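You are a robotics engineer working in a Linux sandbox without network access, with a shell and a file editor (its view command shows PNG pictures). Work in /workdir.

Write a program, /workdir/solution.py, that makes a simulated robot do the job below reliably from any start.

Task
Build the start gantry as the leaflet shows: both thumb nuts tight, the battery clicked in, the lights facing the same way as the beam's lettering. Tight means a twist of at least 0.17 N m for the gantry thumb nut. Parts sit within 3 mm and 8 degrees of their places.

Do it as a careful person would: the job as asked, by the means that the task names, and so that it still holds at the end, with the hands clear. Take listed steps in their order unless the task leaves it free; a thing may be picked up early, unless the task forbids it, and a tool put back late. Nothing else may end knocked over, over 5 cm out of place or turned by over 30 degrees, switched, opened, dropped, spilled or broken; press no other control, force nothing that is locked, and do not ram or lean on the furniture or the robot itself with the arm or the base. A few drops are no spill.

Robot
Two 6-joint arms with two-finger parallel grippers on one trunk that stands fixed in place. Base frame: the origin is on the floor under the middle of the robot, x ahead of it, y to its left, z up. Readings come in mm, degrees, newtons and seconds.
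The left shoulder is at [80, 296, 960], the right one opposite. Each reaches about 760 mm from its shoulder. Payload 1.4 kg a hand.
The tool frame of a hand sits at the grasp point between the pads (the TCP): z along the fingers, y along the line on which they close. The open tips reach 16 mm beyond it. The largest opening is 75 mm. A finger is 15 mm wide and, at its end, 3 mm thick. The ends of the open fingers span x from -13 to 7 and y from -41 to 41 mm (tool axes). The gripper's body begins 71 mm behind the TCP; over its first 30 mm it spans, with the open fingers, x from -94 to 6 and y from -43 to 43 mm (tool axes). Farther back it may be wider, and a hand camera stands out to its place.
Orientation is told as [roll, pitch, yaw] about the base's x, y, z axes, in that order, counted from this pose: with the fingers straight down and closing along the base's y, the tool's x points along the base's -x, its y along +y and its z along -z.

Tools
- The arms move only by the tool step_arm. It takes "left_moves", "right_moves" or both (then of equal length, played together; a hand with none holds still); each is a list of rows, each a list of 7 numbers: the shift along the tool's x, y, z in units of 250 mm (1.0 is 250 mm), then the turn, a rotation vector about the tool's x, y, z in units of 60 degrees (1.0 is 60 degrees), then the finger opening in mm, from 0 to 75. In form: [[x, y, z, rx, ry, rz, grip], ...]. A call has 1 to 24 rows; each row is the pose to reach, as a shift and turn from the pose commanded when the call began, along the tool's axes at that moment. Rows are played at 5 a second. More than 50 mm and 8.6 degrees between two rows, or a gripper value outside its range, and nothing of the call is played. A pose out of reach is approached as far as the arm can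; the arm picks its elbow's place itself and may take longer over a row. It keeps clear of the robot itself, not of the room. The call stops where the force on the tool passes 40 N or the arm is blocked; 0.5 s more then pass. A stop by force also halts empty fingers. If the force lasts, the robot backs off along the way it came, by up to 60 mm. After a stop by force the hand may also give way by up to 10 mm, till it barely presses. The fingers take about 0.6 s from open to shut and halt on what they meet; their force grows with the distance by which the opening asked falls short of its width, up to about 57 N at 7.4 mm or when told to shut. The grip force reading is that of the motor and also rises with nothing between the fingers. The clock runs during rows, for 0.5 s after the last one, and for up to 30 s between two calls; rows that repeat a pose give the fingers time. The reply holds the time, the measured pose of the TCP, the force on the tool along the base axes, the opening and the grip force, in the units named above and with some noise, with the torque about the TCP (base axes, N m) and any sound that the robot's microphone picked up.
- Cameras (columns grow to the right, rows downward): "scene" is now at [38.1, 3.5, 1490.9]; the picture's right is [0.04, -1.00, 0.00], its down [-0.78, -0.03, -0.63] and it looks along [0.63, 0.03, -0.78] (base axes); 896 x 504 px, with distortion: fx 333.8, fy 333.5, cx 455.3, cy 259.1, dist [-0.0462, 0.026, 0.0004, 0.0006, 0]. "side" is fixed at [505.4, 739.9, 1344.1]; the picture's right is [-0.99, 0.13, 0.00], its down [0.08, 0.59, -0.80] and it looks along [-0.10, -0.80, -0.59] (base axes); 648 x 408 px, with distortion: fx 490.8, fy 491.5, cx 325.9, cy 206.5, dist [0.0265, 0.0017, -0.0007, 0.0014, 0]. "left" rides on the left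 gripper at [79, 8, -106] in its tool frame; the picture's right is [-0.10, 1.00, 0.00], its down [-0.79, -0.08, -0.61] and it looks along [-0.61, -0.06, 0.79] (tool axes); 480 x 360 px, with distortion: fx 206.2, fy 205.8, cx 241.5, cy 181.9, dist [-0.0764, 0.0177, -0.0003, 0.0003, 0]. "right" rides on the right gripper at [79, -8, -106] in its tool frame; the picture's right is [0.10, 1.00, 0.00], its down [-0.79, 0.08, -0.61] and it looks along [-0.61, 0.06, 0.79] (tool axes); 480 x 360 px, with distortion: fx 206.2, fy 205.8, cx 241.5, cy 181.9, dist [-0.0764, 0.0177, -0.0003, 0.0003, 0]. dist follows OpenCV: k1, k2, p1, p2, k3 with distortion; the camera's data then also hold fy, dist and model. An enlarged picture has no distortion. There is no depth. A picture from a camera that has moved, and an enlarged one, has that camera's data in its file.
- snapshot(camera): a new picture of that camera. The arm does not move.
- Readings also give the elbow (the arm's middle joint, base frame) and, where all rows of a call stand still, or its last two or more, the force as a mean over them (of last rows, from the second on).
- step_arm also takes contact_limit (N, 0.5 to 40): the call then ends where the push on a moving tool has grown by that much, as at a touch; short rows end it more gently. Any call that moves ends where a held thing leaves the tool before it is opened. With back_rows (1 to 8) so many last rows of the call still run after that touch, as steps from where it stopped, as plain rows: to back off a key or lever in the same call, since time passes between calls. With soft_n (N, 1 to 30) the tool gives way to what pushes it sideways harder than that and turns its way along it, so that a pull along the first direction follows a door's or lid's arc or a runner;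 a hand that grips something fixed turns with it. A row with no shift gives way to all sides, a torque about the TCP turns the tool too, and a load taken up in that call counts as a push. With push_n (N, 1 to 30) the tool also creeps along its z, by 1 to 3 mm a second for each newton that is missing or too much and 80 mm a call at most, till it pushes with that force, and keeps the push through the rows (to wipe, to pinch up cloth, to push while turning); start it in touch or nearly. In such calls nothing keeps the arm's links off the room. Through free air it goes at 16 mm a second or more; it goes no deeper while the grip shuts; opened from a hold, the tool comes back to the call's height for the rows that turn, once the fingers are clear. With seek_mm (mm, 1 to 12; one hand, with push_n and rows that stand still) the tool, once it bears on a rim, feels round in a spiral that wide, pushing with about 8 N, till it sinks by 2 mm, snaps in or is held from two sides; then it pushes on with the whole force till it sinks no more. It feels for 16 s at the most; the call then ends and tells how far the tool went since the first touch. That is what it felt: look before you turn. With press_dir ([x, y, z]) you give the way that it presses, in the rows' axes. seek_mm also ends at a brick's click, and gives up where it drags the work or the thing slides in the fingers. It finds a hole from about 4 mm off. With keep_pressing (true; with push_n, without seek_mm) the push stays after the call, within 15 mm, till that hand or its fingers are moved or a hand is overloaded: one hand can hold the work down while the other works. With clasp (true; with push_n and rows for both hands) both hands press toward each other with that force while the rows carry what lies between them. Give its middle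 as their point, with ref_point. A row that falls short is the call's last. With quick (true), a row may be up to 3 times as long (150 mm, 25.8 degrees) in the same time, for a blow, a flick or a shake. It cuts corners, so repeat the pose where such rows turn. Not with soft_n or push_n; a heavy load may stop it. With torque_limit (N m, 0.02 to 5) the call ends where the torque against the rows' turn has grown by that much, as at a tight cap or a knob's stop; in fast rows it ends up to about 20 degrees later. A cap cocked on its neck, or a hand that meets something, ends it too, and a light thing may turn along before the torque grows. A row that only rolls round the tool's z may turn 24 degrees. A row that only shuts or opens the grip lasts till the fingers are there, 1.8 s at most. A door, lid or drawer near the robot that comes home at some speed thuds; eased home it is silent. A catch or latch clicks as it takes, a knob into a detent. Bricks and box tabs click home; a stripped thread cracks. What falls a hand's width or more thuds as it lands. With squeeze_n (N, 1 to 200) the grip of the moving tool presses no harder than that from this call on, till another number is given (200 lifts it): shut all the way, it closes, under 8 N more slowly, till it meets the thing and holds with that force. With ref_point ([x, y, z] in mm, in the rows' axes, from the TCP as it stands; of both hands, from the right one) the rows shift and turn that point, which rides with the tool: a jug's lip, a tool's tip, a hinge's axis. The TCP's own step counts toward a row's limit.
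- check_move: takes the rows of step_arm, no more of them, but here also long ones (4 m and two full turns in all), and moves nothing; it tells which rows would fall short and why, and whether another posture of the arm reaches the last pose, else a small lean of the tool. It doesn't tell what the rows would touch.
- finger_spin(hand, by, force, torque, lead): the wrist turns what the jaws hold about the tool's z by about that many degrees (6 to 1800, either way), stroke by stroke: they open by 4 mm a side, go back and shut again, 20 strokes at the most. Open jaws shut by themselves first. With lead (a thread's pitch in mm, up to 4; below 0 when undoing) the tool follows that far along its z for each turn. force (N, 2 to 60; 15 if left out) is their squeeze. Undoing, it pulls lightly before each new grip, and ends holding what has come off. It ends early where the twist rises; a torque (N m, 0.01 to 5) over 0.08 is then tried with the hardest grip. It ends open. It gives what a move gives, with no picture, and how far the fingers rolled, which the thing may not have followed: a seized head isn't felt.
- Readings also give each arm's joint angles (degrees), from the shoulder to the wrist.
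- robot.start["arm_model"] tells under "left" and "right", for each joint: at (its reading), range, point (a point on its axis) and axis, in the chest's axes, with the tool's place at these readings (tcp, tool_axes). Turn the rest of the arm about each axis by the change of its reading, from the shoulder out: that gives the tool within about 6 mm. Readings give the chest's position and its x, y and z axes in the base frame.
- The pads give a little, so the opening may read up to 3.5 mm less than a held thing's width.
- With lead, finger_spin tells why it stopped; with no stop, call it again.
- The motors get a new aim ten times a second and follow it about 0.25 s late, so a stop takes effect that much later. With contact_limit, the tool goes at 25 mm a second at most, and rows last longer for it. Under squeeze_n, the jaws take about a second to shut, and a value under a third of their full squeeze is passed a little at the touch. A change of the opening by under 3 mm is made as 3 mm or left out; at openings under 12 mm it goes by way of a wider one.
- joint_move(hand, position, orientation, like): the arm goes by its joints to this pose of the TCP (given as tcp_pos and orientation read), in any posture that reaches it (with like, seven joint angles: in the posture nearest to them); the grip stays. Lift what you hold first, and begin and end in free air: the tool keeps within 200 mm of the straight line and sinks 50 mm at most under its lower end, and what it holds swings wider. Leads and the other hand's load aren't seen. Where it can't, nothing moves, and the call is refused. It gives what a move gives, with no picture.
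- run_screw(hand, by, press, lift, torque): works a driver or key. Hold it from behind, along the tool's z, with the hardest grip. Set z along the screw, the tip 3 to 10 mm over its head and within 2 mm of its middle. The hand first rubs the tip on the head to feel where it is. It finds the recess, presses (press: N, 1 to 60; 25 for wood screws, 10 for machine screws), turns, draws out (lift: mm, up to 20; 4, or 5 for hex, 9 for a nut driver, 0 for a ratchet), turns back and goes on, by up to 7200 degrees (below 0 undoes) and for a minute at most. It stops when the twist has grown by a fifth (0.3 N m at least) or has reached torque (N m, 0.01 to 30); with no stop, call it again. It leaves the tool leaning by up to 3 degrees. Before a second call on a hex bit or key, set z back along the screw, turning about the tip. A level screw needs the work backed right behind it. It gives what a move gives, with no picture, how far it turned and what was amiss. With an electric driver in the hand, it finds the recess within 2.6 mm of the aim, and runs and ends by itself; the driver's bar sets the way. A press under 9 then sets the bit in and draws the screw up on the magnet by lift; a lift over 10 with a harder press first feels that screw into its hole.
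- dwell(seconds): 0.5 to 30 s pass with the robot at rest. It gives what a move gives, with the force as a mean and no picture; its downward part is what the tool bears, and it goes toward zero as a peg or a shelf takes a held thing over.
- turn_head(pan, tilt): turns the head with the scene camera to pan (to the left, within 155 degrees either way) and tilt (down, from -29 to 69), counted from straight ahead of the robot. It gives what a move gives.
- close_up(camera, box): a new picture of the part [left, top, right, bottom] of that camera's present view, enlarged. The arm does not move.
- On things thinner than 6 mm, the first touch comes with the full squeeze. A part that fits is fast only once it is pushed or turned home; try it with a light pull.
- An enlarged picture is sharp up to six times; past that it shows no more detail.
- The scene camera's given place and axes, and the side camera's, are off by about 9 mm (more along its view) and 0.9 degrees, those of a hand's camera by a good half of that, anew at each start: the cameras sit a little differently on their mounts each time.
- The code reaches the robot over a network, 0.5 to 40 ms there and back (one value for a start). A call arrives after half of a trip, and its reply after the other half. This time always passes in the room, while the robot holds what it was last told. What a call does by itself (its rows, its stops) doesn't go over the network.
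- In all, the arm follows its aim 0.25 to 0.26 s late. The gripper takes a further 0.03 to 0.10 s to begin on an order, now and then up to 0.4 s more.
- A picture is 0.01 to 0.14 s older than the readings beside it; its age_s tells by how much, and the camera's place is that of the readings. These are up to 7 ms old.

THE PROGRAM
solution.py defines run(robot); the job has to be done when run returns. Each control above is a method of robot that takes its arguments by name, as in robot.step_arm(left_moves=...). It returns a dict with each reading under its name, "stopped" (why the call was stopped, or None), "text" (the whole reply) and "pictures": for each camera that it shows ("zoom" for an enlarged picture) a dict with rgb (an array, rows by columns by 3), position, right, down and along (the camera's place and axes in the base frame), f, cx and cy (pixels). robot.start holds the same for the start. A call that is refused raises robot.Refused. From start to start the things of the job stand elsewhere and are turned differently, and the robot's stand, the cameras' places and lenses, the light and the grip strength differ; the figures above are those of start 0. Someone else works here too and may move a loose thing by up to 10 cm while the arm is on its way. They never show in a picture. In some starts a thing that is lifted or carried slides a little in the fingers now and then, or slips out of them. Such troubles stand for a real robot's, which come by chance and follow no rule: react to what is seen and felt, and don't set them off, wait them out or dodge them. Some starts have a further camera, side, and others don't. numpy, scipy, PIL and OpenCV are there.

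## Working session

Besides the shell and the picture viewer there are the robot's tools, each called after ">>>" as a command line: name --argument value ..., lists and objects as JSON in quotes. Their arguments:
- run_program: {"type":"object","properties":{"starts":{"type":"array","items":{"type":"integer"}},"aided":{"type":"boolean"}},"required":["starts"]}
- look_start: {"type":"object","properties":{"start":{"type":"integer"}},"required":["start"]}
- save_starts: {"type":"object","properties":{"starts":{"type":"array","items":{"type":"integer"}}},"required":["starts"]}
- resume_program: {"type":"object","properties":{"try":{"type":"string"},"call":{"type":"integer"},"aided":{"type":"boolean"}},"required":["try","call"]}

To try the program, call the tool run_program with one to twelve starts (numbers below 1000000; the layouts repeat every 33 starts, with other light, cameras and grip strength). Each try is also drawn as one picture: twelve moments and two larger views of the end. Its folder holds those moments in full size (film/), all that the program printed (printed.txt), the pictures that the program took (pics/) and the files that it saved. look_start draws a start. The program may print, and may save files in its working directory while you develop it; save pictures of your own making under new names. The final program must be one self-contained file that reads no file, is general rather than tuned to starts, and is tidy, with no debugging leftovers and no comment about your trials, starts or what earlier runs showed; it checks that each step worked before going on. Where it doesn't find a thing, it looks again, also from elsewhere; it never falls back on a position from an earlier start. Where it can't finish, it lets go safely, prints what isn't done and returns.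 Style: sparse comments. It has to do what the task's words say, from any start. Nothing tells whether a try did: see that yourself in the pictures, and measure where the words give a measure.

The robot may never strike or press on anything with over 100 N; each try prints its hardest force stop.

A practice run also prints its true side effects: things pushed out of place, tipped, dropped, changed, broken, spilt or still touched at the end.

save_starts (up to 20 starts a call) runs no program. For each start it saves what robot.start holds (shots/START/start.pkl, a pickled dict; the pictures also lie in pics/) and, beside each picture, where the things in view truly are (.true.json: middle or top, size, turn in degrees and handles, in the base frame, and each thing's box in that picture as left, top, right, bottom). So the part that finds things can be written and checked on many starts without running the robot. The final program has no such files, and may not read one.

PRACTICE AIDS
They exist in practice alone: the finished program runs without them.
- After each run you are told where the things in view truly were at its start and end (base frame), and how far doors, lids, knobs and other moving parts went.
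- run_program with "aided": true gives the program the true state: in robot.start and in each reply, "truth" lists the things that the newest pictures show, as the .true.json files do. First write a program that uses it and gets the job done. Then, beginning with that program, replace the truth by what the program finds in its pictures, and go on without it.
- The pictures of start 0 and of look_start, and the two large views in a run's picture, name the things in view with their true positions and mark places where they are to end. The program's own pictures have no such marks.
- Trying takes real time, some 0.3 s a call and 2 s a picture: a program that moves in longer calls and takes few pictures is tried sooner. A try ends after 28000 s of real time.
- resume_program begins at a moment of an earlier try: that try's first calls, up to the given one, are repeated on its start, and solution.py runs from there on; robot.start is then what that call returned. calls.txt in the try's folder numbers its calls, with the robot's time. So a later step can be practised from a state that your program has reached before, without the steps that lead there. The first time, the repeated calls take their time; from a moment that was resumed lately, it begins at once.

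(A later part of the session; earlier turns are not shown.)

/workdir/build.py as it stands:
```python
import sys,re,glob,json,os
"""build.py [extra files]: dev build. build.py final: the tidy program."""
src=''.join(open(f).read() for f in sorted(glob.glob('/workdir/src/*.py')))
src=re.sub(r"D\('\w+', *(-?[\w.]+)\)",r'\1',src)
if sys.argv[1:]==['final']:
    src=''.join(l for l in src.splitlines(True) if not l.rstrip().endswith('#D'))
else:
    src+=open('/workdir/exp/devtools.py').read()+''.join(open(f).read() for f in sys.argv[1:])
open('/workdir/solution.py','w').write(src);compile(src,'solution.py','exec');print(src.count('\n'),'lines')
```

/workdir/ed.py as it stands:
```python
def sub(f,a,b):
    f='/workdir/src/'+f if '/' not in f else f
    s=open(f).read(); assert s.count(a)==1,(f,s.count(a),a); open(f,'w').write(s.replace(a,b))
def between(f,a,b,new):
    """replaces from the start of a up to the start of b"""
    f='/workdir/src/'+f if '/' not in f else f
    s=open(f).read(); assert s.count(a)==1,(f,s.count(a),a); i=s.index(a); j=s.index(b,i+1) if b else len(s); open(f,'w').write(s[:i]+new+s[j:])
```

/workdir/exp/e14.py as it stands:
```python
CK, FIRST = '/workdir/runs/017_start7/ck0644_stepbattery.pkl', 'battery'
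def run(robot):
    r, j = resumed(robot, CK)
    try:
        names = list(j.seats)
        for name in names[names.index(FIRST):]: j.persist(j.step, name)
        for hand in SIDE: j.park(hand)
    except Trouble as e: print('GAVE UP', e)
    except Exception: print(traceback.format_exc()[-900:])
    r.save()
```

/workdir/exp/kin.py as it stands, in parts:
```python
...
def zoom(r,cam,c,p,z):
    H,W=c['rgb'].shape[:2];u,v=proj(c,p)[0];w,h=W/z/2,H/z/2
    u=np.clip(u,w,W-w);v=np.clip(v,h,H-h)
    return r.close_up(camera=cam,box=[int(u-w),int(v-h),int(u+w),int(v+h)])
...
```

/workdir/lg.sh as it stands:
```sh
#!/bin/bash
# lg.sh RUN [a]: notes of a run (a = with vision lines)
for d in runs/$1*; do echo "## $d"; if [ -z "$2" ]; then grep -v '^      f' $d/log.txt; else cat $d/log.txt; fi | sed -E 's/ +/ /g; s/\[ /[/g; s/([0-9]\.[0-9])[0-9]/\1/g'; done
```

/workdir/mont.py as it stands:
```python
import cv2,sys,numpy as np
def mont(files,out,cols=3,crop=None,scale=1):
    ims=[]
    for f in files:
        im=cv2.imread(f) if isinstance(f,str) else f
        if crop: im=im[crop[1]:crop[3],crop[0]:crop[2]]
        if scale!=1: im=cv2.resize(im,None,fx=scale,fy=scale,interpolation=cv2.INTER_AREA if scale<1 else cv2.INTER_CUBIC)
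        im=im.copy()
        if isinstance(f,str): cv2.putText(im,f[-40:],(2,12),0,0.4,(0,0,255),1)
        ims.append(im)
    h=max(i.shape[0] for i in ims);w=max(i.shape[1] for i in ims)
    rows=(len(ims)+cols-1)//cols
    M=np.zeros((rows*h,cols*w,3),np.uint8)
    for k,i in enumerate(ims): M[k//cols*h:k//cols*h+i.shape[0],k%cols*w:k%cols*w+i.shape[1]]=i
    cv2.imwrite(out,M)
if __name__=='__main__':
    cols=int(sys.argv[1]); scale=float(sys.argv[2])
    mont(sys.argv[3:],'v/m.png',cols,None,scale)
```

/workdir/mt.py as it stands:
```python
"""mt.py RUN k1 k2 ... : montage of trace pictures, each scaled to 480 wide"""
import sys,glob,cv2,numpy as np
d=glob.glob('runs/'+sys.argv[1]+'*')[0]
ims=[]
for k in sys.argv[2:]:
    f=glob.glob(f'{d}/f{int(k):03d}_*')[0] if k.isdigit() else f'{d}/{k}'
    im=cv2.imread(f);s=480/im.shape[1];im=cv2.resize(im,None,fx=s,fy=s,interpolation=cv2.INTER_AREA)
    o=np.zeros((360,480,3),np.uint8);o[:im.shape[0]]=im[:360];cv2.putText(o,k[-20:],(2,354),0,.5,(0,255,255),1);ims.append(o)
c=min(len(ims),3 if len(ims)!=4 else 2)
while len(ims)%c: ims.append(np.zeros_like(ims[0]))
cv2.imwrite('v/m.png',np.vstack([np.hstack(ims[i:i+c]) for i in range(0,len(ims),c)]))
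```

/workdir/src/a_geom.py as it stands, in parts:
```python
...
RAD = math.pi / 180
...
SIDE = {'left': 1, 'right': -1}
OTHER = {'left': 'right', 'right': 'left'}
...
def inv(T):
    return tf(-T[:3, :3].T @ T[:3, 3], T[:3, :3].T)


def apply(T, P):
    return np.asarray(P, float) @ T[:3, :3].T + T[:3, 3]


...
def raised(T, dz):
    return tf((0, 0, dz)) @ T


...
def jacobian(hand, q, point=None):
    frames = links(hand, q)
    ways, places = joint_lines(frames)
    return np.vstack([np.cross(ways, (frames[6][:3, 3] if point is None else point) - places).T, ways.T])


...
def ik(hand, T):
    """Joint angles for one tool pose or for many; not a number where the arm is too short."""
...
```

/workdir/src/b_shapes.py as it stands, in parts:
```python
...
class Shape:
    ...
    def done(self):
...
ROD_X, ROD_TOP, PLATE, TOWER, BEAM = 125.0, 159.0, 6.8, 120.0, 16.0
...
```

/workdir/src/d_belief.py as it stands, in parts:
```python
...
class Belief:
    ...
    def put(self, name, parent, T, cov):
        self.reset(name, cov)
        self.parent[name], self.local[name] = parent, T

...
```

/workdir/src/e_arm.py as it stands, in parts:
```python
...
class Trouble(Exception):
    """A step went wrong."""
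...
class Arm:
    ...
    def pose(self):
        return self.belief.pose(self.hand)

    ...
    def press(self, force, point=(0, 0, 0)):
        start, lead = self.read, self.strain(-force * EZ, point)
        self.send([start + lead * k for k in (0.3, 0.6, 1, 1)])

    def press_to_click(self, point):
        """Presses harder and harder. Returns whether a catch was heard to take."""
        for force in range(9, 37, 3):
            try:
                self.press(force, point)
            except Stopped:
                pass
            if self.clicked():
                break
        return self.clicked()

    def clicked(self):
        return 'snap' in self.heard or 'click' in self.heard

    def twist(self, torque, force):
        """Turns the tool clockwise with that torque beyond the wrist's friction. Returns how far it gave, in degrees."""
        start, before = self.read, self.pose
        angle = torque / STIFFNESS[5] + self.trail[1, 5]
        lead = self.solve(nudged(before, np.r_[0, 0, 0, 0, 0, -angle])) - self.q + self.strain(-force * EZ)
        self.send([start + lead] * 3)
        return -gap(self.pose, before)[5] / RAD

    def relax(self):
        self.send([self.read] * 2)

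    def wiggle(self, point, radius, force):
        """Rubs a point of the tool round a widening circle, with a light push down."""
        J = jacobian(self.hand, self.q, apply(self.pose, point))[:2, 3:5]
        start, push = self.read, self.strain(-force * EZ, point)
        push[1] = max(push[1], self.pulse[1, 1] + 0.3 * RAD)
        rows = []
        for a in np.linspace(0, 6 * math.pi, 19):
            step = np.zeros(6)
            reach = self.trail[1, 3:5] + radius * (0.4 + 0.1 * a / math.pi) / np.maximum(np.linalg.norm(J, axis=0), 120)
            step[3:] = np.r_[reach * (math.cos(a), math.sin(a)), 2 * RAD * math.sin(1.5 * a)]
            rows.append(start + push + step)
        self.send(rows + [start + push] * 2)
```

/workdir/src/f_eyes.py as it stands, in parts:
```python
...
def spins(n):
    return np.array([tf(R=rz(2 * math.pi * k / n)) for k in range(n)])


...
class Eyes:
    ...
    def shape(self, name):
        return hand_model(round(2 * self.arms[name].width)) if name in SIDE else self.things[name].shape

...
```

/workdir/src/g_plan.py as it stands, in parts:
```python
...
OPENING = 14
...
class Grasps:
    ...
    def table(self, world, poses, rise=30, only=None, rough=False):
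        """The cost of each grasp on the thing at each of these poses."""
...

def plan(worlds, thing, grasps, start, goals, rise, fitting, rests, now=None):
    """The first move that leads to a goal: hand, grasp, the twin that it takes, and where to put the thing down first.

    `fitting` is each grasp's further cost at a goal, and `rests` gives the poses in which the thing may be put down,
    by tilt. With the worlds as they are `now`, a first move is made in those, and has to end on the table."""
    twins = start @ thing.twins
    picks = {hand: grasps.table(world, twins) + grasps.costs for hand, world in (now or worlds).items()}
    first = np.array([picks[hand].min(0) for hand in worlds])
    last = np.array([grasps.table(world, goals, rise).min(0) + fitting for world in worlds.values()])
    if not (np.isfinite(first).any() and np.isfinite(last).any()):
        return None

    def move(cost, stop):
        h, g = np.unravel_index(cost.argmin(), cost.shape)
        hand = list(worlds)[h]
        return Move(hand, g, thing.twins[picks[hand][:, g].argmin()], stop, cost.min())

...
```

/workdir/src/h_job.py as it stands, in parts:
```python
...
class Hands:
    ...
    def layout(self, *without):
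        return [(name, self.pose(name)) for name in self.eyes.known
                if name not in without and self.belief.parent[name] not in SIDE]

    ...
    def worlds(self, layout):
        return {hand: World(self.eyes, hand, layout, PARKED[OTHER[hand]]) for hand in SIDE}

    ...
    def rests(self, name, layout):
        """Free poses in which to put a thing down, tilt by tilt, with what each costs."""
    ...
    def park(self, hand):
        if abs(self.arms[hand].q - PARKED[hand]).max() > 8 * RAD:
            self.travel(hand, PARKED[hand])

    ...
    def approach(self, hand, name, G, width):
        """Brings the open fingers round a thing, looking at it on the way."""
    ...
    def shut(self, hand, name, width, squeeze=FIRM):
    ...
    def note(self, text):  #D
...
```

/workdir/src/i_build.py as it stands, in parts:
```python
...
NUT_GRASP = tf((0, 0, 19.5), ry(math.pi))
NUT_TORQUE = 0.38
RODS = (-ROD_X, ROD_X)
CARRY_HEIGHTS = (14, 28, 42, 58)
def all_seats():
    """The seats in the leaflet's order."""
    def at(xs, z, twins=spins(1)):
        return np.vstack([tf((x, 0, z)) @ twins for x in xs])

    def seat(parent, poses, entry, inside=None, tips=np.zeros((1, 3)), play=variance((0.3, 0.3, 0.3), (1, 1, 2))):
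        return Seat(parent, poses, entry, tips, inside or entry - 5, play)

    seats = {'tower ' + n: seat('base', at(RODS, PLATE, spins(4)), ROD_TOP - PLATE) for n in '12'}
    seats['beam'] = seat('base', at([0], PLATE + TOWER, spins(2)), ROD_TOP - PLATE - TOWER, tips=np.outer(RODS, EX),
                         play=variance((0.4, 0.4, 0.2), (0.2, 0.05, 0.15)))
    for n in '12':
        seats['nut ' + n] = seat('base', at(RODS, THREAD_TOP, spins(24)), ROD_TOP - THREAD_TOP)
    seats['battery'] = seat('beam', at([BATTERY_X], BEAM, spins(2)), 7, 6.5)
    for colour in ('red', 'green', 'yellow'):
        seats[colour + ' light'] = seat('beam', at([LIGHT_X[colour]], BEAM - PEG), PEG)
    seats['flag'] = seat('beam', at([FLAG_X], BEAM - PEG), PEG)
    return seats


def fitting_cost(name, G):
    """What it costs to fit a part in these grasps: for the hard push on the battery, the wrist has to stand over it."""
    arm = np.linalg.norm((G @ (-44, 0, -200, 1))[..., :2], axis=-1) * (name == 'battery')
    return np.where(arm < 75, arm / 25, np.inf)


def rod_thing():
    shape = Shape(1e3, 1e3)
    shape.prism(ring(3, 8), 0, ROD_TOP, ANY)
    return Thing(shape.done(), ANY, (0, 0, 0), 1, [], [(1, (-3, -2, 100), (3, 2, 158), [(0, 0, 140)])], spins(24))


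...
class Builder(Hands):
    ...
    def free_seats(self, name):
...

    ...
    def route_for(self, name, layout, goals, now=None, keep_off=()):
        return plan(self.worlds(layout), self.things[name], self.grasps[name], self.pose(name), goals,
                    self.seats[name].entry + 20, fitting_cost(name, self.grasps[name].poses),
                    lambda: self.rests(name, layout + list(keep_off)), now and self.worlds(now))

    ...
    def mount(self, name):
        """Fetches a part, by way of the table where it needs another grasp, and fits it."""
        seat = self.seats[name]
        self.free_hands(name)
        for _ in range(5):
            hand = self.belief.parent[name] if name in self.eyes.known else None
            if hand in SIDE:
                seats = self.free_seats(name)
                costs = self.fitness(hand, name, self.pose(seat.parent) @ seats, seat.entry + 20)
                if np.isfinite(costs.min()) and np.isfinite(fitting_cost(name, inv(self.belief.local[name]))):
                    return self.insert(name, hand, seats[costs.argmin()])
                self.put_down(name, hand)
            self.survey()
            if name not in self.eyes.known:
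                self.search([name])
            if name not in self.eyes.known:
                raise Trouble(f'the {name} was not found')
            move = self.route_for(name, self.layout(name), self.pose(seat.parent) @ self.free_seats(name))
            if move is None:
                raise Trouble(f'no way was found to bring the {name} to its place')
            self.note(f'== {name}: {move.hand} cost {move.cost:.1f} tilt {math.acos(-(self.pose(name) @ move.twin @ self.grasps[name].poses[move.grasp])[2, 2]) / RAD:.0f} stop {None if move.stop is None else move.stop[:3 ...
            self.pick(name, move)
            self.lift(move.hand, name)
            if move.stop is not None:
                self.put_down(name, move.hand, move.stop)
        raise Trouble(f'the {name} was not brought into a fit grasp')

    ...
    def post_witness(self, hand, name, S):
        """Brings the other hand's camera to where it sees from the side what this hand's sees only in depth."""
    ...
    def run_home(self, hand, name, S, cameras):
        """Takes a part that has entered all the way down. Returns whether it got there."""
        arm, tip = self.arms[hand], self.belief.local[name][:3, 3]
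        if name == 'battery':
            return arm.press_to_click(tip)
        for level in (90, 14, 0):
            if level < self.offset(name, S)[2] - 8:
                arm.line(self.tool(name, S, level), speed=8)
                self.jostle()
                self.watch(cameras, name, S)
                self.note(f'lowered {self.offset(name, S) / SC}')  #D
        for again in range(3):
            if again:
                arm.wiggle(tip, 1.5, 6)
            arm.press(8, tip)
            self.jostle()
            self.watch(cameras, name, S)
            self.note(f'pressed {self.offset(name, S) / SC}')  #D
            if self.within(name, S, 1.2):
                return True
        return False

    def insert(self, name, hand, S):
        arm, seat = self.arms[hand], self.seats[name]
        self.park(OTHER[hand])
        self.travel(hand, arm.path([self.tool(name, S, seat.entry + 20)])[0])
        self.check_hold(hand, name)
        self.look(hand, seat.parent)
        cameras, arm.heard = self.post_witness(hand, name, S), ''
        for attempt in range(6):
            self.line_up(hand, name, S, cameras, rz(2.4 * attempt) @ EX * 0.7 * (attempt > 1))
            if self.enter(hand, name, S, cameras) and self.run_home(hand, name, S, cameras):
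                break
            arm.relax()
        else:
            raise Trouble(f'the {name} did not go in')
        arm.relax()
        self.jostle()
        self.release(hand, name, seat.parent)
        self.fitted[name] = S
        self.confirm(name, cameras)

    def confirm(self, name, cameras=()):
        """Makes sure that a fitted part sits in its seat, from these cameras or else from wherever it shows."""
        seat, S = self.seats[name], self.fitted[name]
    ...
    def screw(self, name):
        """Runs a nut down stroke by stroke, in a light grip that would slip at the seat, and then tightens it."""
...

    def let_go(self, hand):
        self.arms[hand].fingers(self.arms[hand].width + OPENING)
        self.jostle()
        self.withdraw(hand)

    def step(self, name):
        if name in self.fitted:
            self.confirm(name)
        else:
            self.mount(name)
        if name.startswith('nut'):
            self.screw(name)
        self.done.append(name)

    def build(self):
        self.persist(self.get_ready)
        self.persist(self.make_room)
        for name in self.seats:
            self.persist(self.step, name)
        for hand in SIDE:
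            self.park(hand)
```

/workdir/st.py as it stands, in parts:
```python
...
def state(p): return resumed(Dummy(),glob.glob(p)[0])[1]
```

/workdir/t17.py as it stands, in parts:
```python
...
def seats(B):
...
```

```bash
cd /workdir && cat st.py; cat t16.py; cat mock.py; cat dev.py
```

```text
"""offline: a Builder from a checkpoint"""
from dev import *
exec(open('/workdir/exp/devtools.py').read())
Hands.note=lambda s,t:print(t)
Eyes.trace=lambda *a:None
class Dummy:
    start={};Refused=Exception
def state(p): return resumed(Dummy(),glob.glob(p)[0])[1]
# offline planning test on true layouts
from mock import *
things=all_things();t0=time.time();GR={}
for n,t in things.items():
    if t.pinches: GR[n]=GR.get(n[:-1]+'1') or (GR.get('red light') if 'light' in n else None) or Grasps(t)
print({n:len(g.poses) for n,g in GR.items()},round(time.time()-t0,1))
PARK=lambda h:np.array([22*SIDE[h],-25,30,70,0,0])*RAD
class FA:
    def __init__(s,h): s.hand=h;s.q=PARK(h);s.width=75
class FE:
    def __init__(s,th,table):
        s.belief=Belief();s.arms={h:FA(h) for h in SIDE};s.known=[];s.belief.put('table',None,table,np.eye(6))
        for n,T in th.items(): s.belief.put(n,None,T,np.eye(6));s.known.append(n)
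    def shape(s,n): return things[n].shape
def layout(s):
    f=f'v/layout{s}.pkl'
    if not os.path.exists(f):
        d=glob.glob(f'runs/01[12]_start{s}')[0];r=Mock(d);b=Belief();A={h:Arm(r,b,h) for h in SIDE};e=Eyes(r,b,A,things);e.face_table();v=e.overview();e.find_table(v)
        for n in things: n in e.known or e.find(v,n)
        pickle.dump(({n:b.pose(n) for n in e.known},b.pose('table')),open(f,'wb'))
    return pickle.load(open(f,'rb'))
def desc(T): return f"tilt{math.degrees(math.acos(np.clip(-T[2,2],-1,1))):.0f}"
if __name__=='__main__':
  for s in sys.argv[1:]:
    e=FE(*layout(s));b=e.belief;B=b.pose('base');out=[]
    if apply(B,(100,0,0))[1]<B[1,3]: B=B@tf(R=rz(math.pi))
    BM=B@tf((0,0,125));Bm=b.pose('beam');BM=BM if BM[:2,0]@Bm[:2,0]>0 else BM@tf(R=rz(math.pi))
    seq=[('tower 1',B@tf((-125,0,5)),165),('tower 2',B@tf((125,0,5)),165),('beam',BM,45),('nut 1',B@tf((-125,0,157)),12),('nut 2',B@tf((125,0,157)),12),('battery',BM@tf((-72,0,16)),20)]+[(c+' light',BM@tf((x,0,4)),25) for c,x in LIGHT_X.items()]+[('flag',BM@tf((72,0,4)),25)]
    for n,G,rise in seq:
        t0=time.time();txt='';th=things[n]
        goals=G@(spins(2) if n=='battery' else th.twins)
        for k in range(4):
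            W={h:World(e,h,[n]) for h in SIDE}
            P=np.array([(x,y) for x in range(300,520,30) for y in range(-240,241,40)],float);P3=lifted(P,750)
            free=np.min([block_distance(P3,T,hf) for _,_,_,bl in W['left'].things for T,hf in bl],axis=0);sp=[];sc=np.minimum(free,110)-abs(P[:,1])*.1
            while len(sp)<8 and sc.max()>25: i=sc.argmax();sp.append(P[i]);sc[np.linalg.norm(P-P[i],axis=1)<70]=0
            m=plan(W,th,GR[n],b.pose(n),goals,rise,sp)
            if m is None: txt+='FAIL';break
            txt+=f"{m.hand[0]}{desc(b.pose(n)@m.twin@GR[n].poses[m.grasp])[4:]}({m.cost:.1f})"
            if m.stop is None: break
            txt+='>';b.local[n]=m.stop
        b.local[n]=G if 'nut' not in n else raised(G,-16);out.append(f'{n[:3]}:{txt}'+(f'[{time.time()-t0:.0f}s]' if time.time()-t0>1.5 else ''))
    print(s,B[:2,3].round(),' '.join(out),flush=True)
from dev import *
class Mock:
    """scene camera from the stitched 5x tiles of a 011/012 run"""
    Refused=Exception
    def __init__(s,d):
        log=load(d);s.log=log;s.snap=[r for n,k,r in log if n=='snapshot'][0];s.truth=s.snap['truth']
        s.start=dict(log[0][2]);s.start.update({k:v for k,v in s.snap['last'].items() if k.startswith(('left','right'))})
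        for h in SIDE: s.start[h+'_tcp_pos0']=0
        s.start['pictures']={c:dict(p,rgb=np.zeros((504,896,3) if c=='scene' else (360,480,3),np.uint8)) for c,p in log[0][2]['pics'].items()}
        s.tiles=[(r['cam'],cv2.imread(r['file'])[...,::-1]) for n,k,r in log if n=='close_up' and k['camera']=='scene'];s.n=0
        s.wide=cv2.imread(s.snap['file'])[...,::-1]
    def turn_head(s,**k): return {}
    def snapshot(s,camera): return {'pictures':{'scene':s.snap['cam']}}
    def close_up(s,camera,box):
        s.n+=1;c=s.snap['cam'];K=np.array([[c['f'],0,c['cx']],[0,c['fy'],c['cy']],[0,0,1]]);dist=np.array(c['dist'],float)
        p=cv2.undistortPoints(np.array(box,float).reshape(2,1,2),K,dist).reshape(2,2);f=896/(p[1,0]-p[0,0]);m=p.mean(0);cx,cy=448-m[0]*f,252-m[1]*f
        g=np.stack(np.meshgrid((np.arange(896)-cx)/f,(np.arange(504)-cy)/f),-1);r2=(g**2).sum(-1,keepdims=True)
        out=sample(np.ascontiguousarray(s.wide),g*(1+dist[0]*r2+dist[1]*r2**2)*(c['f'],c['fy'])+(c['cx'],c['cy']))
        for t,im in s.tiles:
            uv=g*t['f']+(t['cx'],t['cy']);ok=((uv>0)&(uv<(895,503))).all(-1)
            if ok.any(): out[ok]=sample(cv2.GaussianBlur(im,(0,0),.4*t['f']/f) if t['f']>1.5*f else np.ascontiguousarray(im),uv)[ok]
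        return {'pictures':{'zoom':dict(rgb=out,f=f,cx=cx,cy=cy)}}
TN={'base':'gantry base','beam':'gantry beam','tower':'truss tower','nut':'gantry thumb nut','battery':'block battery','red':'red start light','yellow':'yellow start light','green':'green start light','flag':'chequered flag'}
def truth_of(th,name,p):
    c=[t for t in th if t['name']==TN.get(name.split()[0])]
    return min(c,key=lambda t:np.linalg.norm(np.array(t['centre'])-p)) if c else None
import pickle,glob,os,sys,json,time
DIM={}
def D(n,v): return DIM.setdefault(n,v)
for f in sorted(glob.glob('/workdir/src/*.py')): exec(compile(open(f).read(),f,'exec'))
from ld import load
from mont import mont
np.set_printoptions(precision=2,suppress=True,linewidth=200)
def campose(c):
    U,_,V=np.linalg.svd(np.array([c['right'],c['down'],c['along']]).T);return tf(c['position'],U@V)
def mkview(r,pose=None):
    c=dict(r['cam']);c['rgb']=cv2.imread(r['file'])[...,::-1].copy()
    if 'dist' in c:
        K=np.array([[c['f'],0,c['cx']],[0,c['fy'],c['cy']],[0,0,1]]);K2=K.copy();K2[1,1]=c['f'];c['rgb']=cv2.undistort(c['rgb'],K,np.array(c['dist'],float),None,K2)
    return View(c,campose(c) if pose is None else pose,(195,158,104))
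def draw(view,items,up=1,blockers=(),crop=None):
    im=np.clip(view.image[...,::-1],0,255).astype(np.uint8).copy()
    if up!=1: im=cv2.resize(im,None,fx=up,fy=up,interpolation=cv2.INTER_CUBIC)
    al=[]
    for shape,T in items:
        e=seen_edges(view,shape,T,blockers,.5)
        if e is None: continue
        b=edge_terms(view,e,T,.2)[3]
        for (u,v),k in zip((e['uv']+.5)*up-.5,b): cv2.circle(im,(int(u*16),int(v*16)),14,(0,255,0) if k>.5 else (255,0,255),-1,cv2.LINE_AA,4)
        al.append(e['uv']*up)
    if crop and al:
        al=np.vstack(al);c=(al.min(0)+al.max(0))/2;x=int(np.clip(c[0]-crop[0]/2,0,max(0,im.shape[1]-crop[0])));y=int(np.clip(c[1]-crop[1]/2,0,max(0,im.shape[0]-crop[1])));im=im[y:y+crop[1],x:x+crop[0]]
    return im
def shapes():
    return {'gantry base':base_shape(),'gantry beam':beam_shape(),'truss tower':tower_shape(),'gantry thumb nut':nut_shape(),'block battery':battery_shape(),'red start light':light_shape(RED),'yellow start light':light_shape(YELLOW),'green start light':light_shape(GREEN),'chequered flag':flag_shape()}
def nearest_truth(r,th,name):
    v=campose(r['cam']);c=r['cam'];best=None
    for t in th:
        if t['name']==name:
            d=(t['centre']-v[:3,3])@v[:3,:3];e=np.hypot(d[0]/d[2]*c['f']+c['cx']-(448 if c['position'][2]>1400 else 240),d[1]/d[2]*c['f']+c['cy']-(252 if c['position'][2]>1400 else 180))
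            if best is None or e<best[0]: best=(e,t)
    return best[1]
SC=np.array([1,1,1,RAD,RAD,RAD])
def spread(a,b): return np.linalg.inv(variance(a,b))
def dimfit(obs,keys,iters=4,widths=(1.2,.8,.5,.3,.2,.2),prior=1.0):
    """obs: list of dicts(views=[(view,maker)],T,belief,expected); makers build shapes from DIM."""
    d0=np.array([DIM[k] for k in keys],float);n=len(keys)
    for w in widths:
      for it in range(2):
        cache={}
        def get(mk):
            if mk not in cache:
                s=mk();ds=[]
                for k in keys:
                    DIM[k]+=1e-5;s2=mk();DIM[k]-=1e-5
                    ds.append((s2.edges[:,[0,1,2,15]]-s.edges[:,[0,1,2,15]])/1e-5 if len(s2.edges)==len(s.edges) else np.zeros((len(s.edges),4)))
                cache[mk]=(s,np.array(ds))
            return cache[mk]
        A=np.eye(n)/prior**2;b=(d0-np.array([DIM[k] for k in keys]))/prior**2;keep=[]
        for o in obs:
            H=np.zeros((6+n,6+n));g=np.zeros(6+n);T=o['T'];bs=[]
            for v,mk in o['views']:
                s,ds=get(mk);e=seen_edges(v,s,T,o.get('blockers',()),2.5*w)
                if e is None: continue
                idx,bulge=LAST;r,J,wt,bk=edge_terms(v,e,T,w);bs.append(np.average(bk,weights=e['weight']))
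                dP=(ds[:,idx,:3]+ds[:,idx,3:]*bulge)@T[:3,:3].T
                J=np.c_[J,(dP*J[:,:3]).sum(2).T];H+=(J.T*wt)@J;g+=(J.T*wt)@r
            o['b']=np.mean(bs) if bs else 0
            H[:6,:6]+=o['belief'];g[:6]+=o['belief']@gap(o['expected'],T);Hi=np.linalg.inv(H[:6,:6])
            A+=H[6:,6:]-H[6:,:6]@Hi@H[:6,6:];b+=g[6:]-H[6:,:6]@Hi@g[:6];keep.append((Hi,H[:6,6:],g[:6]))
        dd=np.linalg.solve(A,b)
        for k,x in zip(keys,dd): DIM[k]+=x
        for o,(Hi,B,g) in zip(obs,keep): o['T']=nudged(o['T'],Hi@(g-B@dd))
    print('  '.join(f'{k} {DIM[k]:.2f}({s:.2f})' for k,s in zip(keys,np.sqrt(np.diag(np.linalg.inv(A))))),'| backed',np.array([o['b'] for o in obs]))
```

```bash
cd /workdir && cat > t24.py <<'E'
from st import *
j=state('runs/017_start7/ck0644*')
name='battery';g=j.grasps[name];lay=j.layout(name);W=j.worlds(lay)
goals=j.pose('beam')@j.free_seats(name);print(goals[0][:3,3])
fc=fitting_cost(name,g.poses);print('fit ok',np.isfinite(fc).sum(),len(fc))
for h in SIDE:
    c=g.table(W[h],goals,27).min(0)+fc
    for k in np.nonzero(np.isfinite(c))[0][:8]: print(h,k,g.widths[k],round(math.acos(-g.poses[k][2,2])/RAD),g.poses[k][:3,3],round(c[k],1))
print(j.pose(name))
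for poses,extra in j.rests(name,lay):
    print(poses[0][2,:3],len(poses),[ (h,np.isfinite(g.table(W[h],poses)).any(0).sum(),np.isfinite(g.table(W[h],poses)+fc).any(0).sum(), np.isfinite(g.table(W[h],poses).min(0)+g.table(W['left'],[j.pose(name)])[0]).sum()) for h in SIDE])
E
python3 t24.py
```

```text
[434.07  67.66 882.86]
fit ok 192 768
left 176 26.0 30 [ 0.    5.5  33.53] 3.2
left 177 26.0 30 [ 0.    3.85 29.86] 3.2
left 178 26.0 30 [ 0.    2.65 24.78] 3.5
left 179 26.0 30 [ 0.    0.96 17.67] 5.6
left 180 26.0 30 [ 0.    5.5  45.53] 3.2
left 181 26.0 30 [ 0.    3.85 41.86] 3.1
left 182 26.0 30 [ 0.    2.65 36.78] 3.0
left 183 26.0 30 [ 0.    0.96 29.67] 3.1
right 176 26.0 30 [ 0.    5.5  33.53] 3.3
right 177 26.0 30 [ 0.    3.85 29.86] 3.4
right 178 26.0 30 [ 0.    2.65 24.78] 3.6
right 179 26.0 30 [ 0.    0.96 17.67] 5.7
right 180 26.0 30 [ 0.    5.5  45.53] 3.4
right 181 26.0 30 [ 0.    3.85 41.86] 3.3
right 182 26.0 30 [ 0.    2.65 36.78] 3.2
right 183 26.0 30 [ 0.    0.96 29.67] 3.3
[[ -0.81   0.     0.59 391.98]
 [ -0.59   0.    -0.81 396.88]
 [ -0.    -1.    -0.   748.25]
 [  0.     0.     0.     1.  ]]
[ 0. -1.  0.] 144 [('left', np.int64(20), np.int64(0), np.int64(4)), ('right', np.int64(20), np.int64(0), np.int64(4))]
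[1. 0. 0.] 144 [('left', np.int64(48), np.int64(0), np.int64(0)), ('right', np.int64(48), np.int64(0), np.int64(0))]
[-1.  0.  0.] 144 [('left', np.int64(48), np.int64(0), np.int64(0)), ('right', np.int64(48), np.int64(0), np.int64(0))]
[0. 0. 1.] 144 [('left', np.int64(212), np.int64(88), np.int64(0)), ('right', np.int64(212), np.int64(88), np.int64(0))]
```

```bash
cd /workdir
python3 - <<'E'
from ed import *
f='i_build.py'
between(f,"def fitting_cost","def rod_thing","")
sub(f,"NUT_TORQUE = 0.38\n","NUT_TORQUE, CONTACTS = 0.38, 5.0\n")
sub(f,"BEAM, spins(2)), 7, 6.5)","BEAM + CONTACTS, spins(2)), 7 - CONTACTS, 1.3)")
sub(f,"""                    self.seats[name].entry + 20, fitting_cost(name, self.grasps[name].poses),
                    lambda: self.rests(name, layout + list(keep_off)), now and self.worlds(now))""","""                    self.seats[name].entry + 20, lambda: self.rests(name, layout + list(keep_off)),
                    now and self.worlds(now))""")
sub(f," and np.isfinite(fitting_cost(name, inv(self.belief.local[name]))):",":")
sub(f,"""        if name == 'battery':
            return arm.press_to_click(tip)
""","")
sub(f,"""        self.fitted[name] = S
        self.confirm(name, cameras)

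    def confirm""","""        self.fitted[name] = S
        if not (name == 'battery' and self.clicked()):
            self.confirm(name, cameras)

    def confirm""")
sub(f,"        cameras, arm.heard = self.post_witness(hand, name, S), ''\n","""        cameras = self.post_witness(hand, name, S)
        for each in self.arms.values():
            each.heard = ''
""")
sub(f,"    def let_go(self, hand):",'''    def clicked(self):
        return any(sound in arm.heard for arm in self.arms.values() for sound in ('snap', 'click'))

    def click_in(self, name):
        """Takes a part that stands in its socket from above, where the wrist bears least, and presses till it clicks."""
        grasps, options = self.grasps[name], []
        for (hand, world), twin in itertools.product(self.worlds(self.layout(name)).items(), self.things[name].twins):
            T = self.pose(name) @ twin
            cost = grasps.table(world, [T], 10)[0] + grasps.costs
            options += [(cost[g] + abs(jacobian(hand, ik(hand, T @ grasps.poses[g]), T[:3, 3])[2, 3:]).max() / 15,
                         hand, twin @ grasps.poses[g], grasps.widths[g]) for g in np.nonzero(np.isfinite(cost))[0]]
        if not options:
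            raise Trouble(f'no hand can press the {name}')
        cost, hand, G, width = min(options, key=lambda option: option[0])
        self.note(f'== click {hand} cost {cost:.1f} tilt {math.acos(-G[2, 2]) / RAD:.0f}')  #D
        arm = self.arms[hand]
        self.park(OTHER[hand])
        self.approach(hand, name, G, width + OPENING)
        self.shut(hand, name, width)
        tip = apply(inv(arm.pose), self.pose(name)[:3, 3])
        for force in range(9, 34, 3):
            arm.press(force, tip)
            self.note(f'pressed {force} {apply(arm.pose, tip) - self.pose(name)[:3, 3]} {arm.reply[hand + "_contact_force"]}')  #D
            if self.clicked():
                break
        arm.relax()
        self.let_go(hand)
        if not self.clicked():
            raise Trouble(f'the {name} did not click')

    def let_go(self, hand):''')
between(f,"    def step(self, name):","    def build","""    def step(self, name):
        if name not in self.fitted:
            self.mount(name)
        elif not (name == 'battery' and self.clicked()):
            self.confirm(name)
        if name.startswith('nut'):
            self.screw(name)
        if name == 'battery':
            if not self.clicked():
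                self.click_in(name)
            self.fitted[name] = raised(self.fitted[name], BEAM - self.fitted[name][2, 3])
            self.belief.put(name, 'beam', self.fitted[name], self.seats[name].play)
        self.done.append(name)

""")
f='g_plan.py'
sub(f,"def plan(worlds, thing, grasps, start, goals, rise, fitting, rests, now=None):","def plan(worlds, thing, grasps, start, goals, rise, rests, now=None):")
sub(f,"grasps.table(world, goals, rise).min(0) + fitting for world","grasps.table(world, goals, rise).min(0) for world")
sub(f,"""    `fitting` is each grasp's further cost at a goal, and `rests` gives the poses in which the thing may be put down,
    by tilt. With the worlds as they are `now`, a first move is made in those, and has to end on the table.""","""    `rests` gives the poses in which it may be put down, by tilt. With the worlds as they are `now`, a first move is
    made in those, and has to end on the table.""")
between('e_arm.py',"    def press_to_click","    def twist(self","")
E
python3 build.py exp/e14.py
```

```text
2603 lines
```

>>> resume_program --try "017_start7" --call 644

```text
start 7: the program ran to its end; ended at 1234 s after 299 calls; force stops 0; side effects: none; picture: runs/022_start7/film.png
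truly, at the start (base frame, mm): gantry base middle [452.0, 15.0, 820.0], turned -88.0 degrees; gantry beam middle [268.0, 172.0, 751.0], turned -90.0 degrees; truss tower middle [418.0, 280.0, 800.0], turned -79.0 degrees; truss tower middle [656.0, 235.0, 800.0], turned -91.0 degrees; red start light middle [475.0, -262.0, 760.0], turned 160.0 degrees; yellow start light middle [536.0, -51.0, 760.0], turned 79.0 degrees; green start light middle [344.0, 2.0, 760.0], turned 6.0 degrees; chequered flag middle [352.0, -37.0, 784.0], turned 175.0 degrees; gantry thumb nut middle [368.0, 163.0, 746.0], turned -70.0 degrees; gantry thumb nut middle [530.0, 136.0, 746.0], turned -145.0 degrees; block battery middle [407.0, 378.0, 749.0], turned 36.0 degrees; start gantry leaflet middle [653.0, -31.0, 883.0], turned -91.0 degrees
truly, at the end (base frame, mm): gantry base middle [431.0, -4.0, 820.0], turned -91.0 degrees; gantry beam middle [431.0, -4.0, 878.0], turned -91.0 degrees; truss tower middle [433.0, 121.0, 807.0], turned -91.0 degrees; truss tower middle [429.0, -129.0, 807.0], turned 179.0 degrees; red start light middle [429.0, 26.0, 891.0], turned -90.0 degrees; yellow start light middle [429.0, -5.0, 891.0], turned -91.0 degrees; green start light middle [428.0, -34.0, 891.0], turned -91.0 degrees; chequered flag middle [472.0, 334.0, 753.0], turned -180.0 degrees; gantry thumb nut middle [429.0, -129.0, 889.0], turned 103.0 degrees; gantry thumb nut middle [433.0, 121.0, 889.0], turned 142.0 degrees; block battery middle [432.0, 68.0, 906.0], turned 89.0 degrees; start gantry leaflet middle [652.0, -34.0, 883.0], turned -90.0 degrees
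truly, parts that move: pedal bin lid turns from 0 (shut) to 94 (open) degrees: -0 at the start, -0 to -0 on the way, -0 at the end
GAVE UP no way was found to bring the flag to its place
```

```bash
cd /workdir && ./lg.sh 022 | cut -c1-200 | head -70; ls runs/022_start7/ck*
```

```text
## runs/022_start7
 951 [2] == battery: left cost 6.1 tilt 0 stop [340. 343. 748.5]
 970 [14] width 25.1 of 26.0 force 59.8
 980 [24] put down at height -0.8 off [-7.2 0.3 -0.3 -0.3 1.8 0.4]
 984 [29] == battery: left cost 2.1 tilt 15 stop None
 998 [39] width 25.3 of 26.0 force 60.3
 1006 [45] witness merit 0.9 of 6 from [-85.3 -209.1 70.0]
 1016 [60] aligned 1 [0.5 -0.0 3.7 0.1 -0.3 -0.0] way [0.1 -0.1] sd [0.1 0.1 0.1 0.1 0.2 0.2]
 1018 [61] sunk [0.3 1.6 0.5 0.4 -0.3 0.5 ]
 1018 [65] seen [0.0 -0.0 0.6 0.5 -0.4 0.5]
 1020 [70] pressed [-0.0 0.0 -1.0 0.2 -0.1 0.2]
 1025 [78] seated True [-0.1 -0.0 -0.9 0.3 -0.1 0.4 ]
 1025 [78] == click left cost 1.9 tilt 15
 1041 [89] width 16.3 of 17.0 force 59.9
 1043 [90] pressed 9 [-0.4 0.5 -1.1] [-0.5, 0.3, 7.2]
 1044 [91] pressed 12 [-0.6 0.7 -1.5] [-1.3, -1.2, 9.6]
 1045 [92] SAYS ['heard: snap']
 1045 [92] pressed 15 [-0.5 0.9 -5.6] [1.1, 0.2, 11.5]
 1049 [96] == red light: right cost 1.4 tilt 30 stop None
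 1064 [107] width 22.1 of 23 force 60.3
 1071 [112] witness merit 1.0 of 12 from [-213.8 80.6 59.5]
 1077 [124] aligned 1 [-0.2 0.6 16.0 0.5 -0.0 0.3 ] way [0.1 0.0] sd [0.1 0.1 0.1 0.1 0.1 0.2]
 1079 [125] sunk [0.2 -0.3 6.4 -0.3 -0.6 0.3]
 1079 [129] seen [0.1 -0.2 6.6 -0.3 -0.6 0.3]
 1081 [134] pressed [0.4 -0.3 0.7 -0.6 -1.0 0.3]
 1086 [142] seated True [-0.0 0.1 0.2 -0.0 0.3 0.3]
 1086 [143] == green light: right cost 1.3 tilt 30 stop None
 1099 [153] width 23.0 of 24 force 59.9
 1108 [159] witness merit 0.7 of 4 from [-87.0 210.4 71.3]
 1122 [180] aligned 2 [-0.3 0.0 14.5 0.3 -0.1 0.0] way [0.1 0.1] sd [0.1 0.1 0.1 0.1 0.1 0.1]
 1124 [181] sunk [0.7 -0.8 4.8 -0.5 -0.9 0.0]
 1124 [185] seen [0.5 -0.8 5.0 -0.5 -0.9 0.0]
 1125 [190] pressed [0.5 -1.0 0.5 -0.8 -1.1 0.0]
 1131 [198] seated True [0.1 -0.9 0.0 -1.4 0.0 -0.4]
 1131 [199] == yellow light: right cost 5.9 tilt 45 stop [378.7 240.7 740. ]
 1153 [213] width 22.2 of 23 force 60.0
 1169 [226] put down at height 0.8 off [-1.5 -1.3 0.8 -0.5 0.2 -0.6]
 1173 [231] == yellow light: left cost 1.5 tilt 30 stop None
 1190 [242] width 22.1 of 23 force 59.7
 1202 [248] witness merit 0.9 of 9 from [-123.3 -145.2 136.7]
 1211 [263] aligned 1 [0.4 0.0 15.0 -0.5 0.3 0.2] way [0.1 -0.0] sd [0.1 0.2 0.1 0.2 0.1 0.2]
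 1213 [264] sunk [-0.6 -0.6 4.3 -1.5 1.0 0.3 ]
 1213 [268] seen [-0.4 -0.5 4.5 -1.4 1.0 0.3 ]
 1215 [273] pressed [-0.5 -0.3 0.4 -1.6 1.4 0.3]
 1220 [281] seated True [0.1 -0.0 0.1 -0.6 -0.5 0.0]
 1220 [282] TROUBLE no way was found to bring the flag to its place
 1223 [285] TROUBLE no way was found to bring the flag to its place
 1225 [288] TROUBLE no way was found to bring the flag to its place
 1227 [291] TROUBLE no way was found to bring the flag to its place
 1230 [294] TROUBLE no way was found to bring the flag to its place
 1232 [297] TROUBLE no way was found to bring the flag to its place
 1234 [300] TROUBLE no way was found to bring the flag to its place
runs/022_start7/ck0644_stepbattery.pkl
runs/022_start7/ck0738_stepredlight.pkl
runs/022_start7/ck0785_stepgreenlight.pkl
runs/022_start7/ck0841_stepyellowlight.pkl
runs/022_start7/ck0924_stepflag.pkl
```

View /workdir/runs/022_start7/film.png

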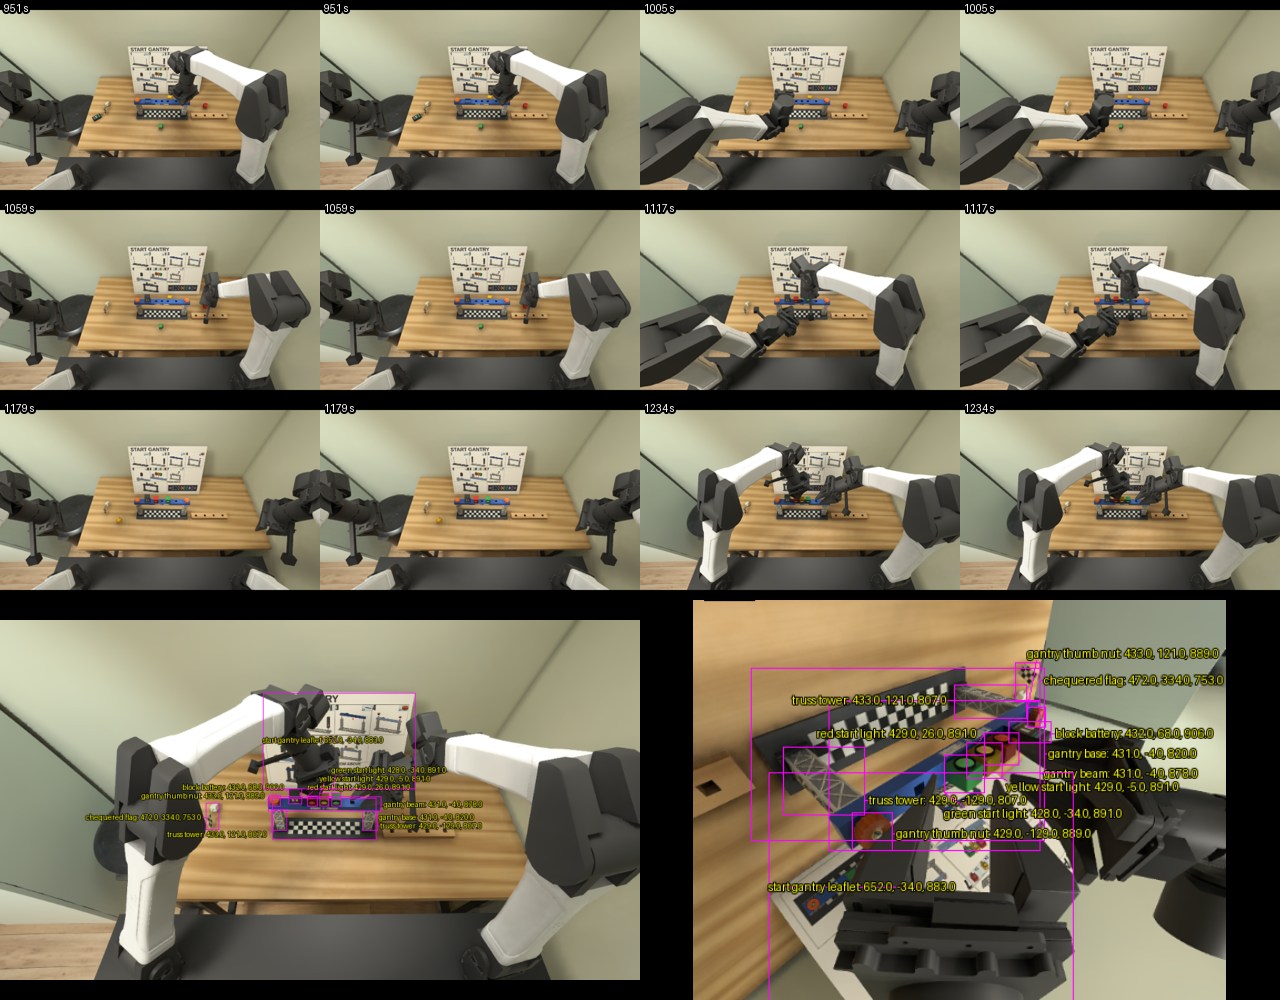

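```bash
cd /workdir && cat > t24.py <<'E'
from st import *
j=state('runs/022_start7/ck0924*')
name='flag';g=j.grasps[name];lay=j.layout(name);W=j.worlds(lay)
goals=j.pose('beam')@j.free_seats(name);print(goals[0])
L={}
for h in SIDE:
    c=L[h]=g.table(W[h],goals,32).min(0)
    print(h,np.isfinite(c).sum(),sorted(set((round(math.acos(-g.poses[k][2,2])/RAD),int(abs(g.poses[k][0,1])<.5)) for k in np.nonzero(np.isfinite(c))[0])))
print(j.pose(name))
F={h:g.table(W[h],[j.pose(name)])[0] for h in SIDE}
print({h:np.isfinite(F[h]).sum() for h in SIDE})
for poses,extra in j.rests(name,lay):
    print(poses[0][2,:3],len(poses),[ (h,int(np.isfinite(g.table(W[h],poses)).any(0).sum()),int(np.isfinite(g.table(W[h],poses)+L[h]).any(0).sum()), int(np.isfinite(g.table(W[h],poses).min(0)+F[h]).sum())) for h in SIDE])
E
python3 t24.py; grep -n "staging\|waiting\|site" runs/017_start7/log.txt runs/016_start7/log.txt | cut -c1-200; ls v | head -50
```

```text
[[ -0.01   1.     0.01 429.17]
 [ -1.    -0.01   0.   -75.29]
 [  0.    -0.01   1.   870.87]
 [  0.     0.     0.     1.  ]]
left 8 [(30, 1), (75, 0), (90, 0)]
right 11 [(15, 1), (45, 1), (60, 1), (75, 0), (75, 1)]
[[  0.     0.51  -0.86 514.87]
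 [ -0.     0.86   0.51 329.66]
 [  1.    -0.     0.   748.82]
 [  0.     0.     0.     1.  ]]
{'left': np.int64(3), 'right': np.int64(0)}
[0. 0. 1.] 144 [('left', 36, 2, 0), ('right', 36, 3, 0)]
[ 0. -1.  0.] 144 [('left', 11, 1, 0), ('right', 11, 1, 0)]
[0. 1. 0.] 144 [('left', 11, 0, 0), ('right', 11, 0, 0)]
runs/016_start7/log.txt:30:   49 [46] site [440.   0.] 90 cost 6.2 from [459.    18.34]
runs/016_start7/log.txt:31:   49 [46] == staging flag blocking False later None left 7.3 to [534.15 340.   740.  ]
runs/016_start7/log.txt:47:   78 [74] waiting []
runs/016_start7/log.txt:63:  122 [109] base off site [-0.63 -0.57 -0.28 -0.1   0.05 -0.16]
basefits.pkl
basefits8.pkl
cap1.txt
cap2.txt
cap_016_start17.pkl
cap_016_start28.pkl
cap_016_start7.pkl
cap_016_start9.pkl
fits.pkl
layout1.pkl
layout10.pkl
layout11.pkl
layout12.pkl
layout13.pkl
layout14.pkl
layout18.pkl
layout2.pkl
layout20.pkl
layout24.pkl
layout27.pkl
layout3.pkl
layout31.pkl
layout6.pkl
m.png
prof
rp
survey.pkl
t8.txt
```

```bash
cd /workdir && ls runs/001*/pics | head -30; ls pics | head; sed -n 31,48p runs/016_start7/log.txt | cut -c1-160
```

```text
000_left.json
000_left.png
000_right.json
000_right.png
000_scene.json
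000_scene.png
000_side.json
000_side.png
001_zoom.json
001_zoom.png
002_zoom.json
002_zoom.png
003_zoom.json
003_zoom.png
004_zoom.json
004_zoom.png
005_zoom.json
005_zoom.png
006_zoom.json
006_zoom.png
007_zoom.json
007_zoom.png
008_zoom.json
008_zoom.png
009_zoom.json
009_zoom.png
   49 [46] == staging flag blocking False later None left 7.3 to [534.15 340.   740.  ]
      f029 48 t56 left  flag b0.81 c0.86 L161 [ 1.6  0.9  1.3 -0.5 -0.1  0.3] id
      f030 48 t56 left  flag b0.82 c0.87 L158 [ 1.7  0.9  1.2 -0.4 -0.   0.3]
      f031 51 t59 left  flag b0.84 c0.86 L158 [-1.  -1.8  0.6 -0.2 -0.1  0.4]
      f032 53 t61 left  flag b0.78 c0.76 L140 [-0.2 -0.4 -0.3  0.  -0.   0.2]
   64 [56] width 17.1 of 18 force 60.7
      f033 58 t65 left  flag b0.71 c0.48 L115 [ 0.9  0.1 -0.7  1.3  0.4 -0. ]
      f034 60 t70 left  flag b0.77 c0.77 L115 [ 0.8 -0.1 -1.1  0.   0.7  0.1]
      f035 61 t70 left  base b0.86 c0.96 L58 [-5.7  5.9 -4.4  0.3  0.1 -0.1]
   74 [65] put down at height -2.6 off [-4.49  1.22 -2.46  0.07  1.01  0.12]
      f036 69 t78 left  flag b0.16 c-0.47 L127 [  11.7    0.7   10.8  126.7    1.9 -127. ] id
      f037 69 t78 left  flag b0.16 c-0.32 L147 [-18.5   0.   -1.9   0.    0.3  -0.5]
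      f038 71 t78 left  flag b0.60 c0.54 L198 [0. 0. 0. 0. 0. 0.] id
      f039 72 t78 left  flag b0.00 c0.00 L0 [0. 0. 0. 0. 0. 0.] id
      f040 73 t78 left  flag b0.15 c-0.95 L18 [0. 0. 0. 0. 0. 0.] id
      f041 74 t78 left  flag b0.21 c0.29 L360 [0. 0. 0. 0. 0. 0.] id
   78 [74] waiting []
      f042 79 t87 left  base b0.82 c0.78 L2534 [ 7.1 -1.6 -3.1  0.3 -0.1  0.4]
```

```bash
cd /workdir && python3 - <<'E'
import glob,cv2
for f in sorted(glob.glob('runs/001*/pics/*zoom.png'))[:40]:
    im=cv2.imread(f);print(f[-12:],im.shape[:2],int((im.min(2)>200).mean()*100),end='; ')
E
python3 mt.py 016_start7 34 36 38
```

```text
001_zoom.png (506, 896) 0; 002_zoom.png (506, 896) 0; 003_zoom.png (506, 896) 0; 004_zoom.png (506, 896) 0; 005_zoom.png (506, 896) 0; 006_zoom.png (506, 896) 0; 007_zoom.png (506, 896) 0; 008_zoom.png (506, 896) 0; 009_zoom.png (506, 896) 0; 
```

View /workdir/v/m.png

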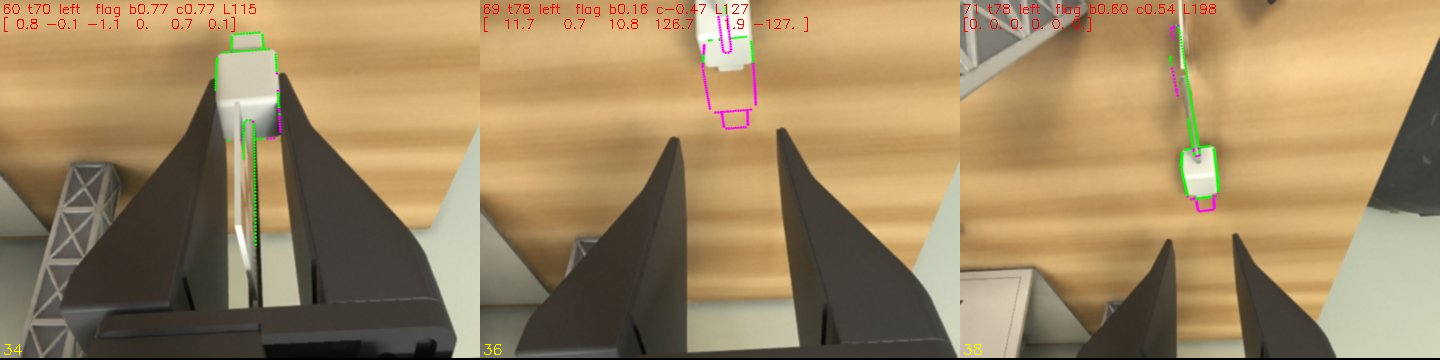

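```bash
cd /workdir && python3 - <<'E'
import glob,cv2,numpy as np
fs=sorted(glob.glob('runs/001*/pics/*zoom.png'))
ims=[cv2.resize(cv2.imread(f),(448,253)) for f in fs[:9]]
cv2.imwrite('v/m.png',np.vstack([np.hstack(ims[i:i+3]) for i in (0,3,6)]))
E
```

```text
(no output)
```

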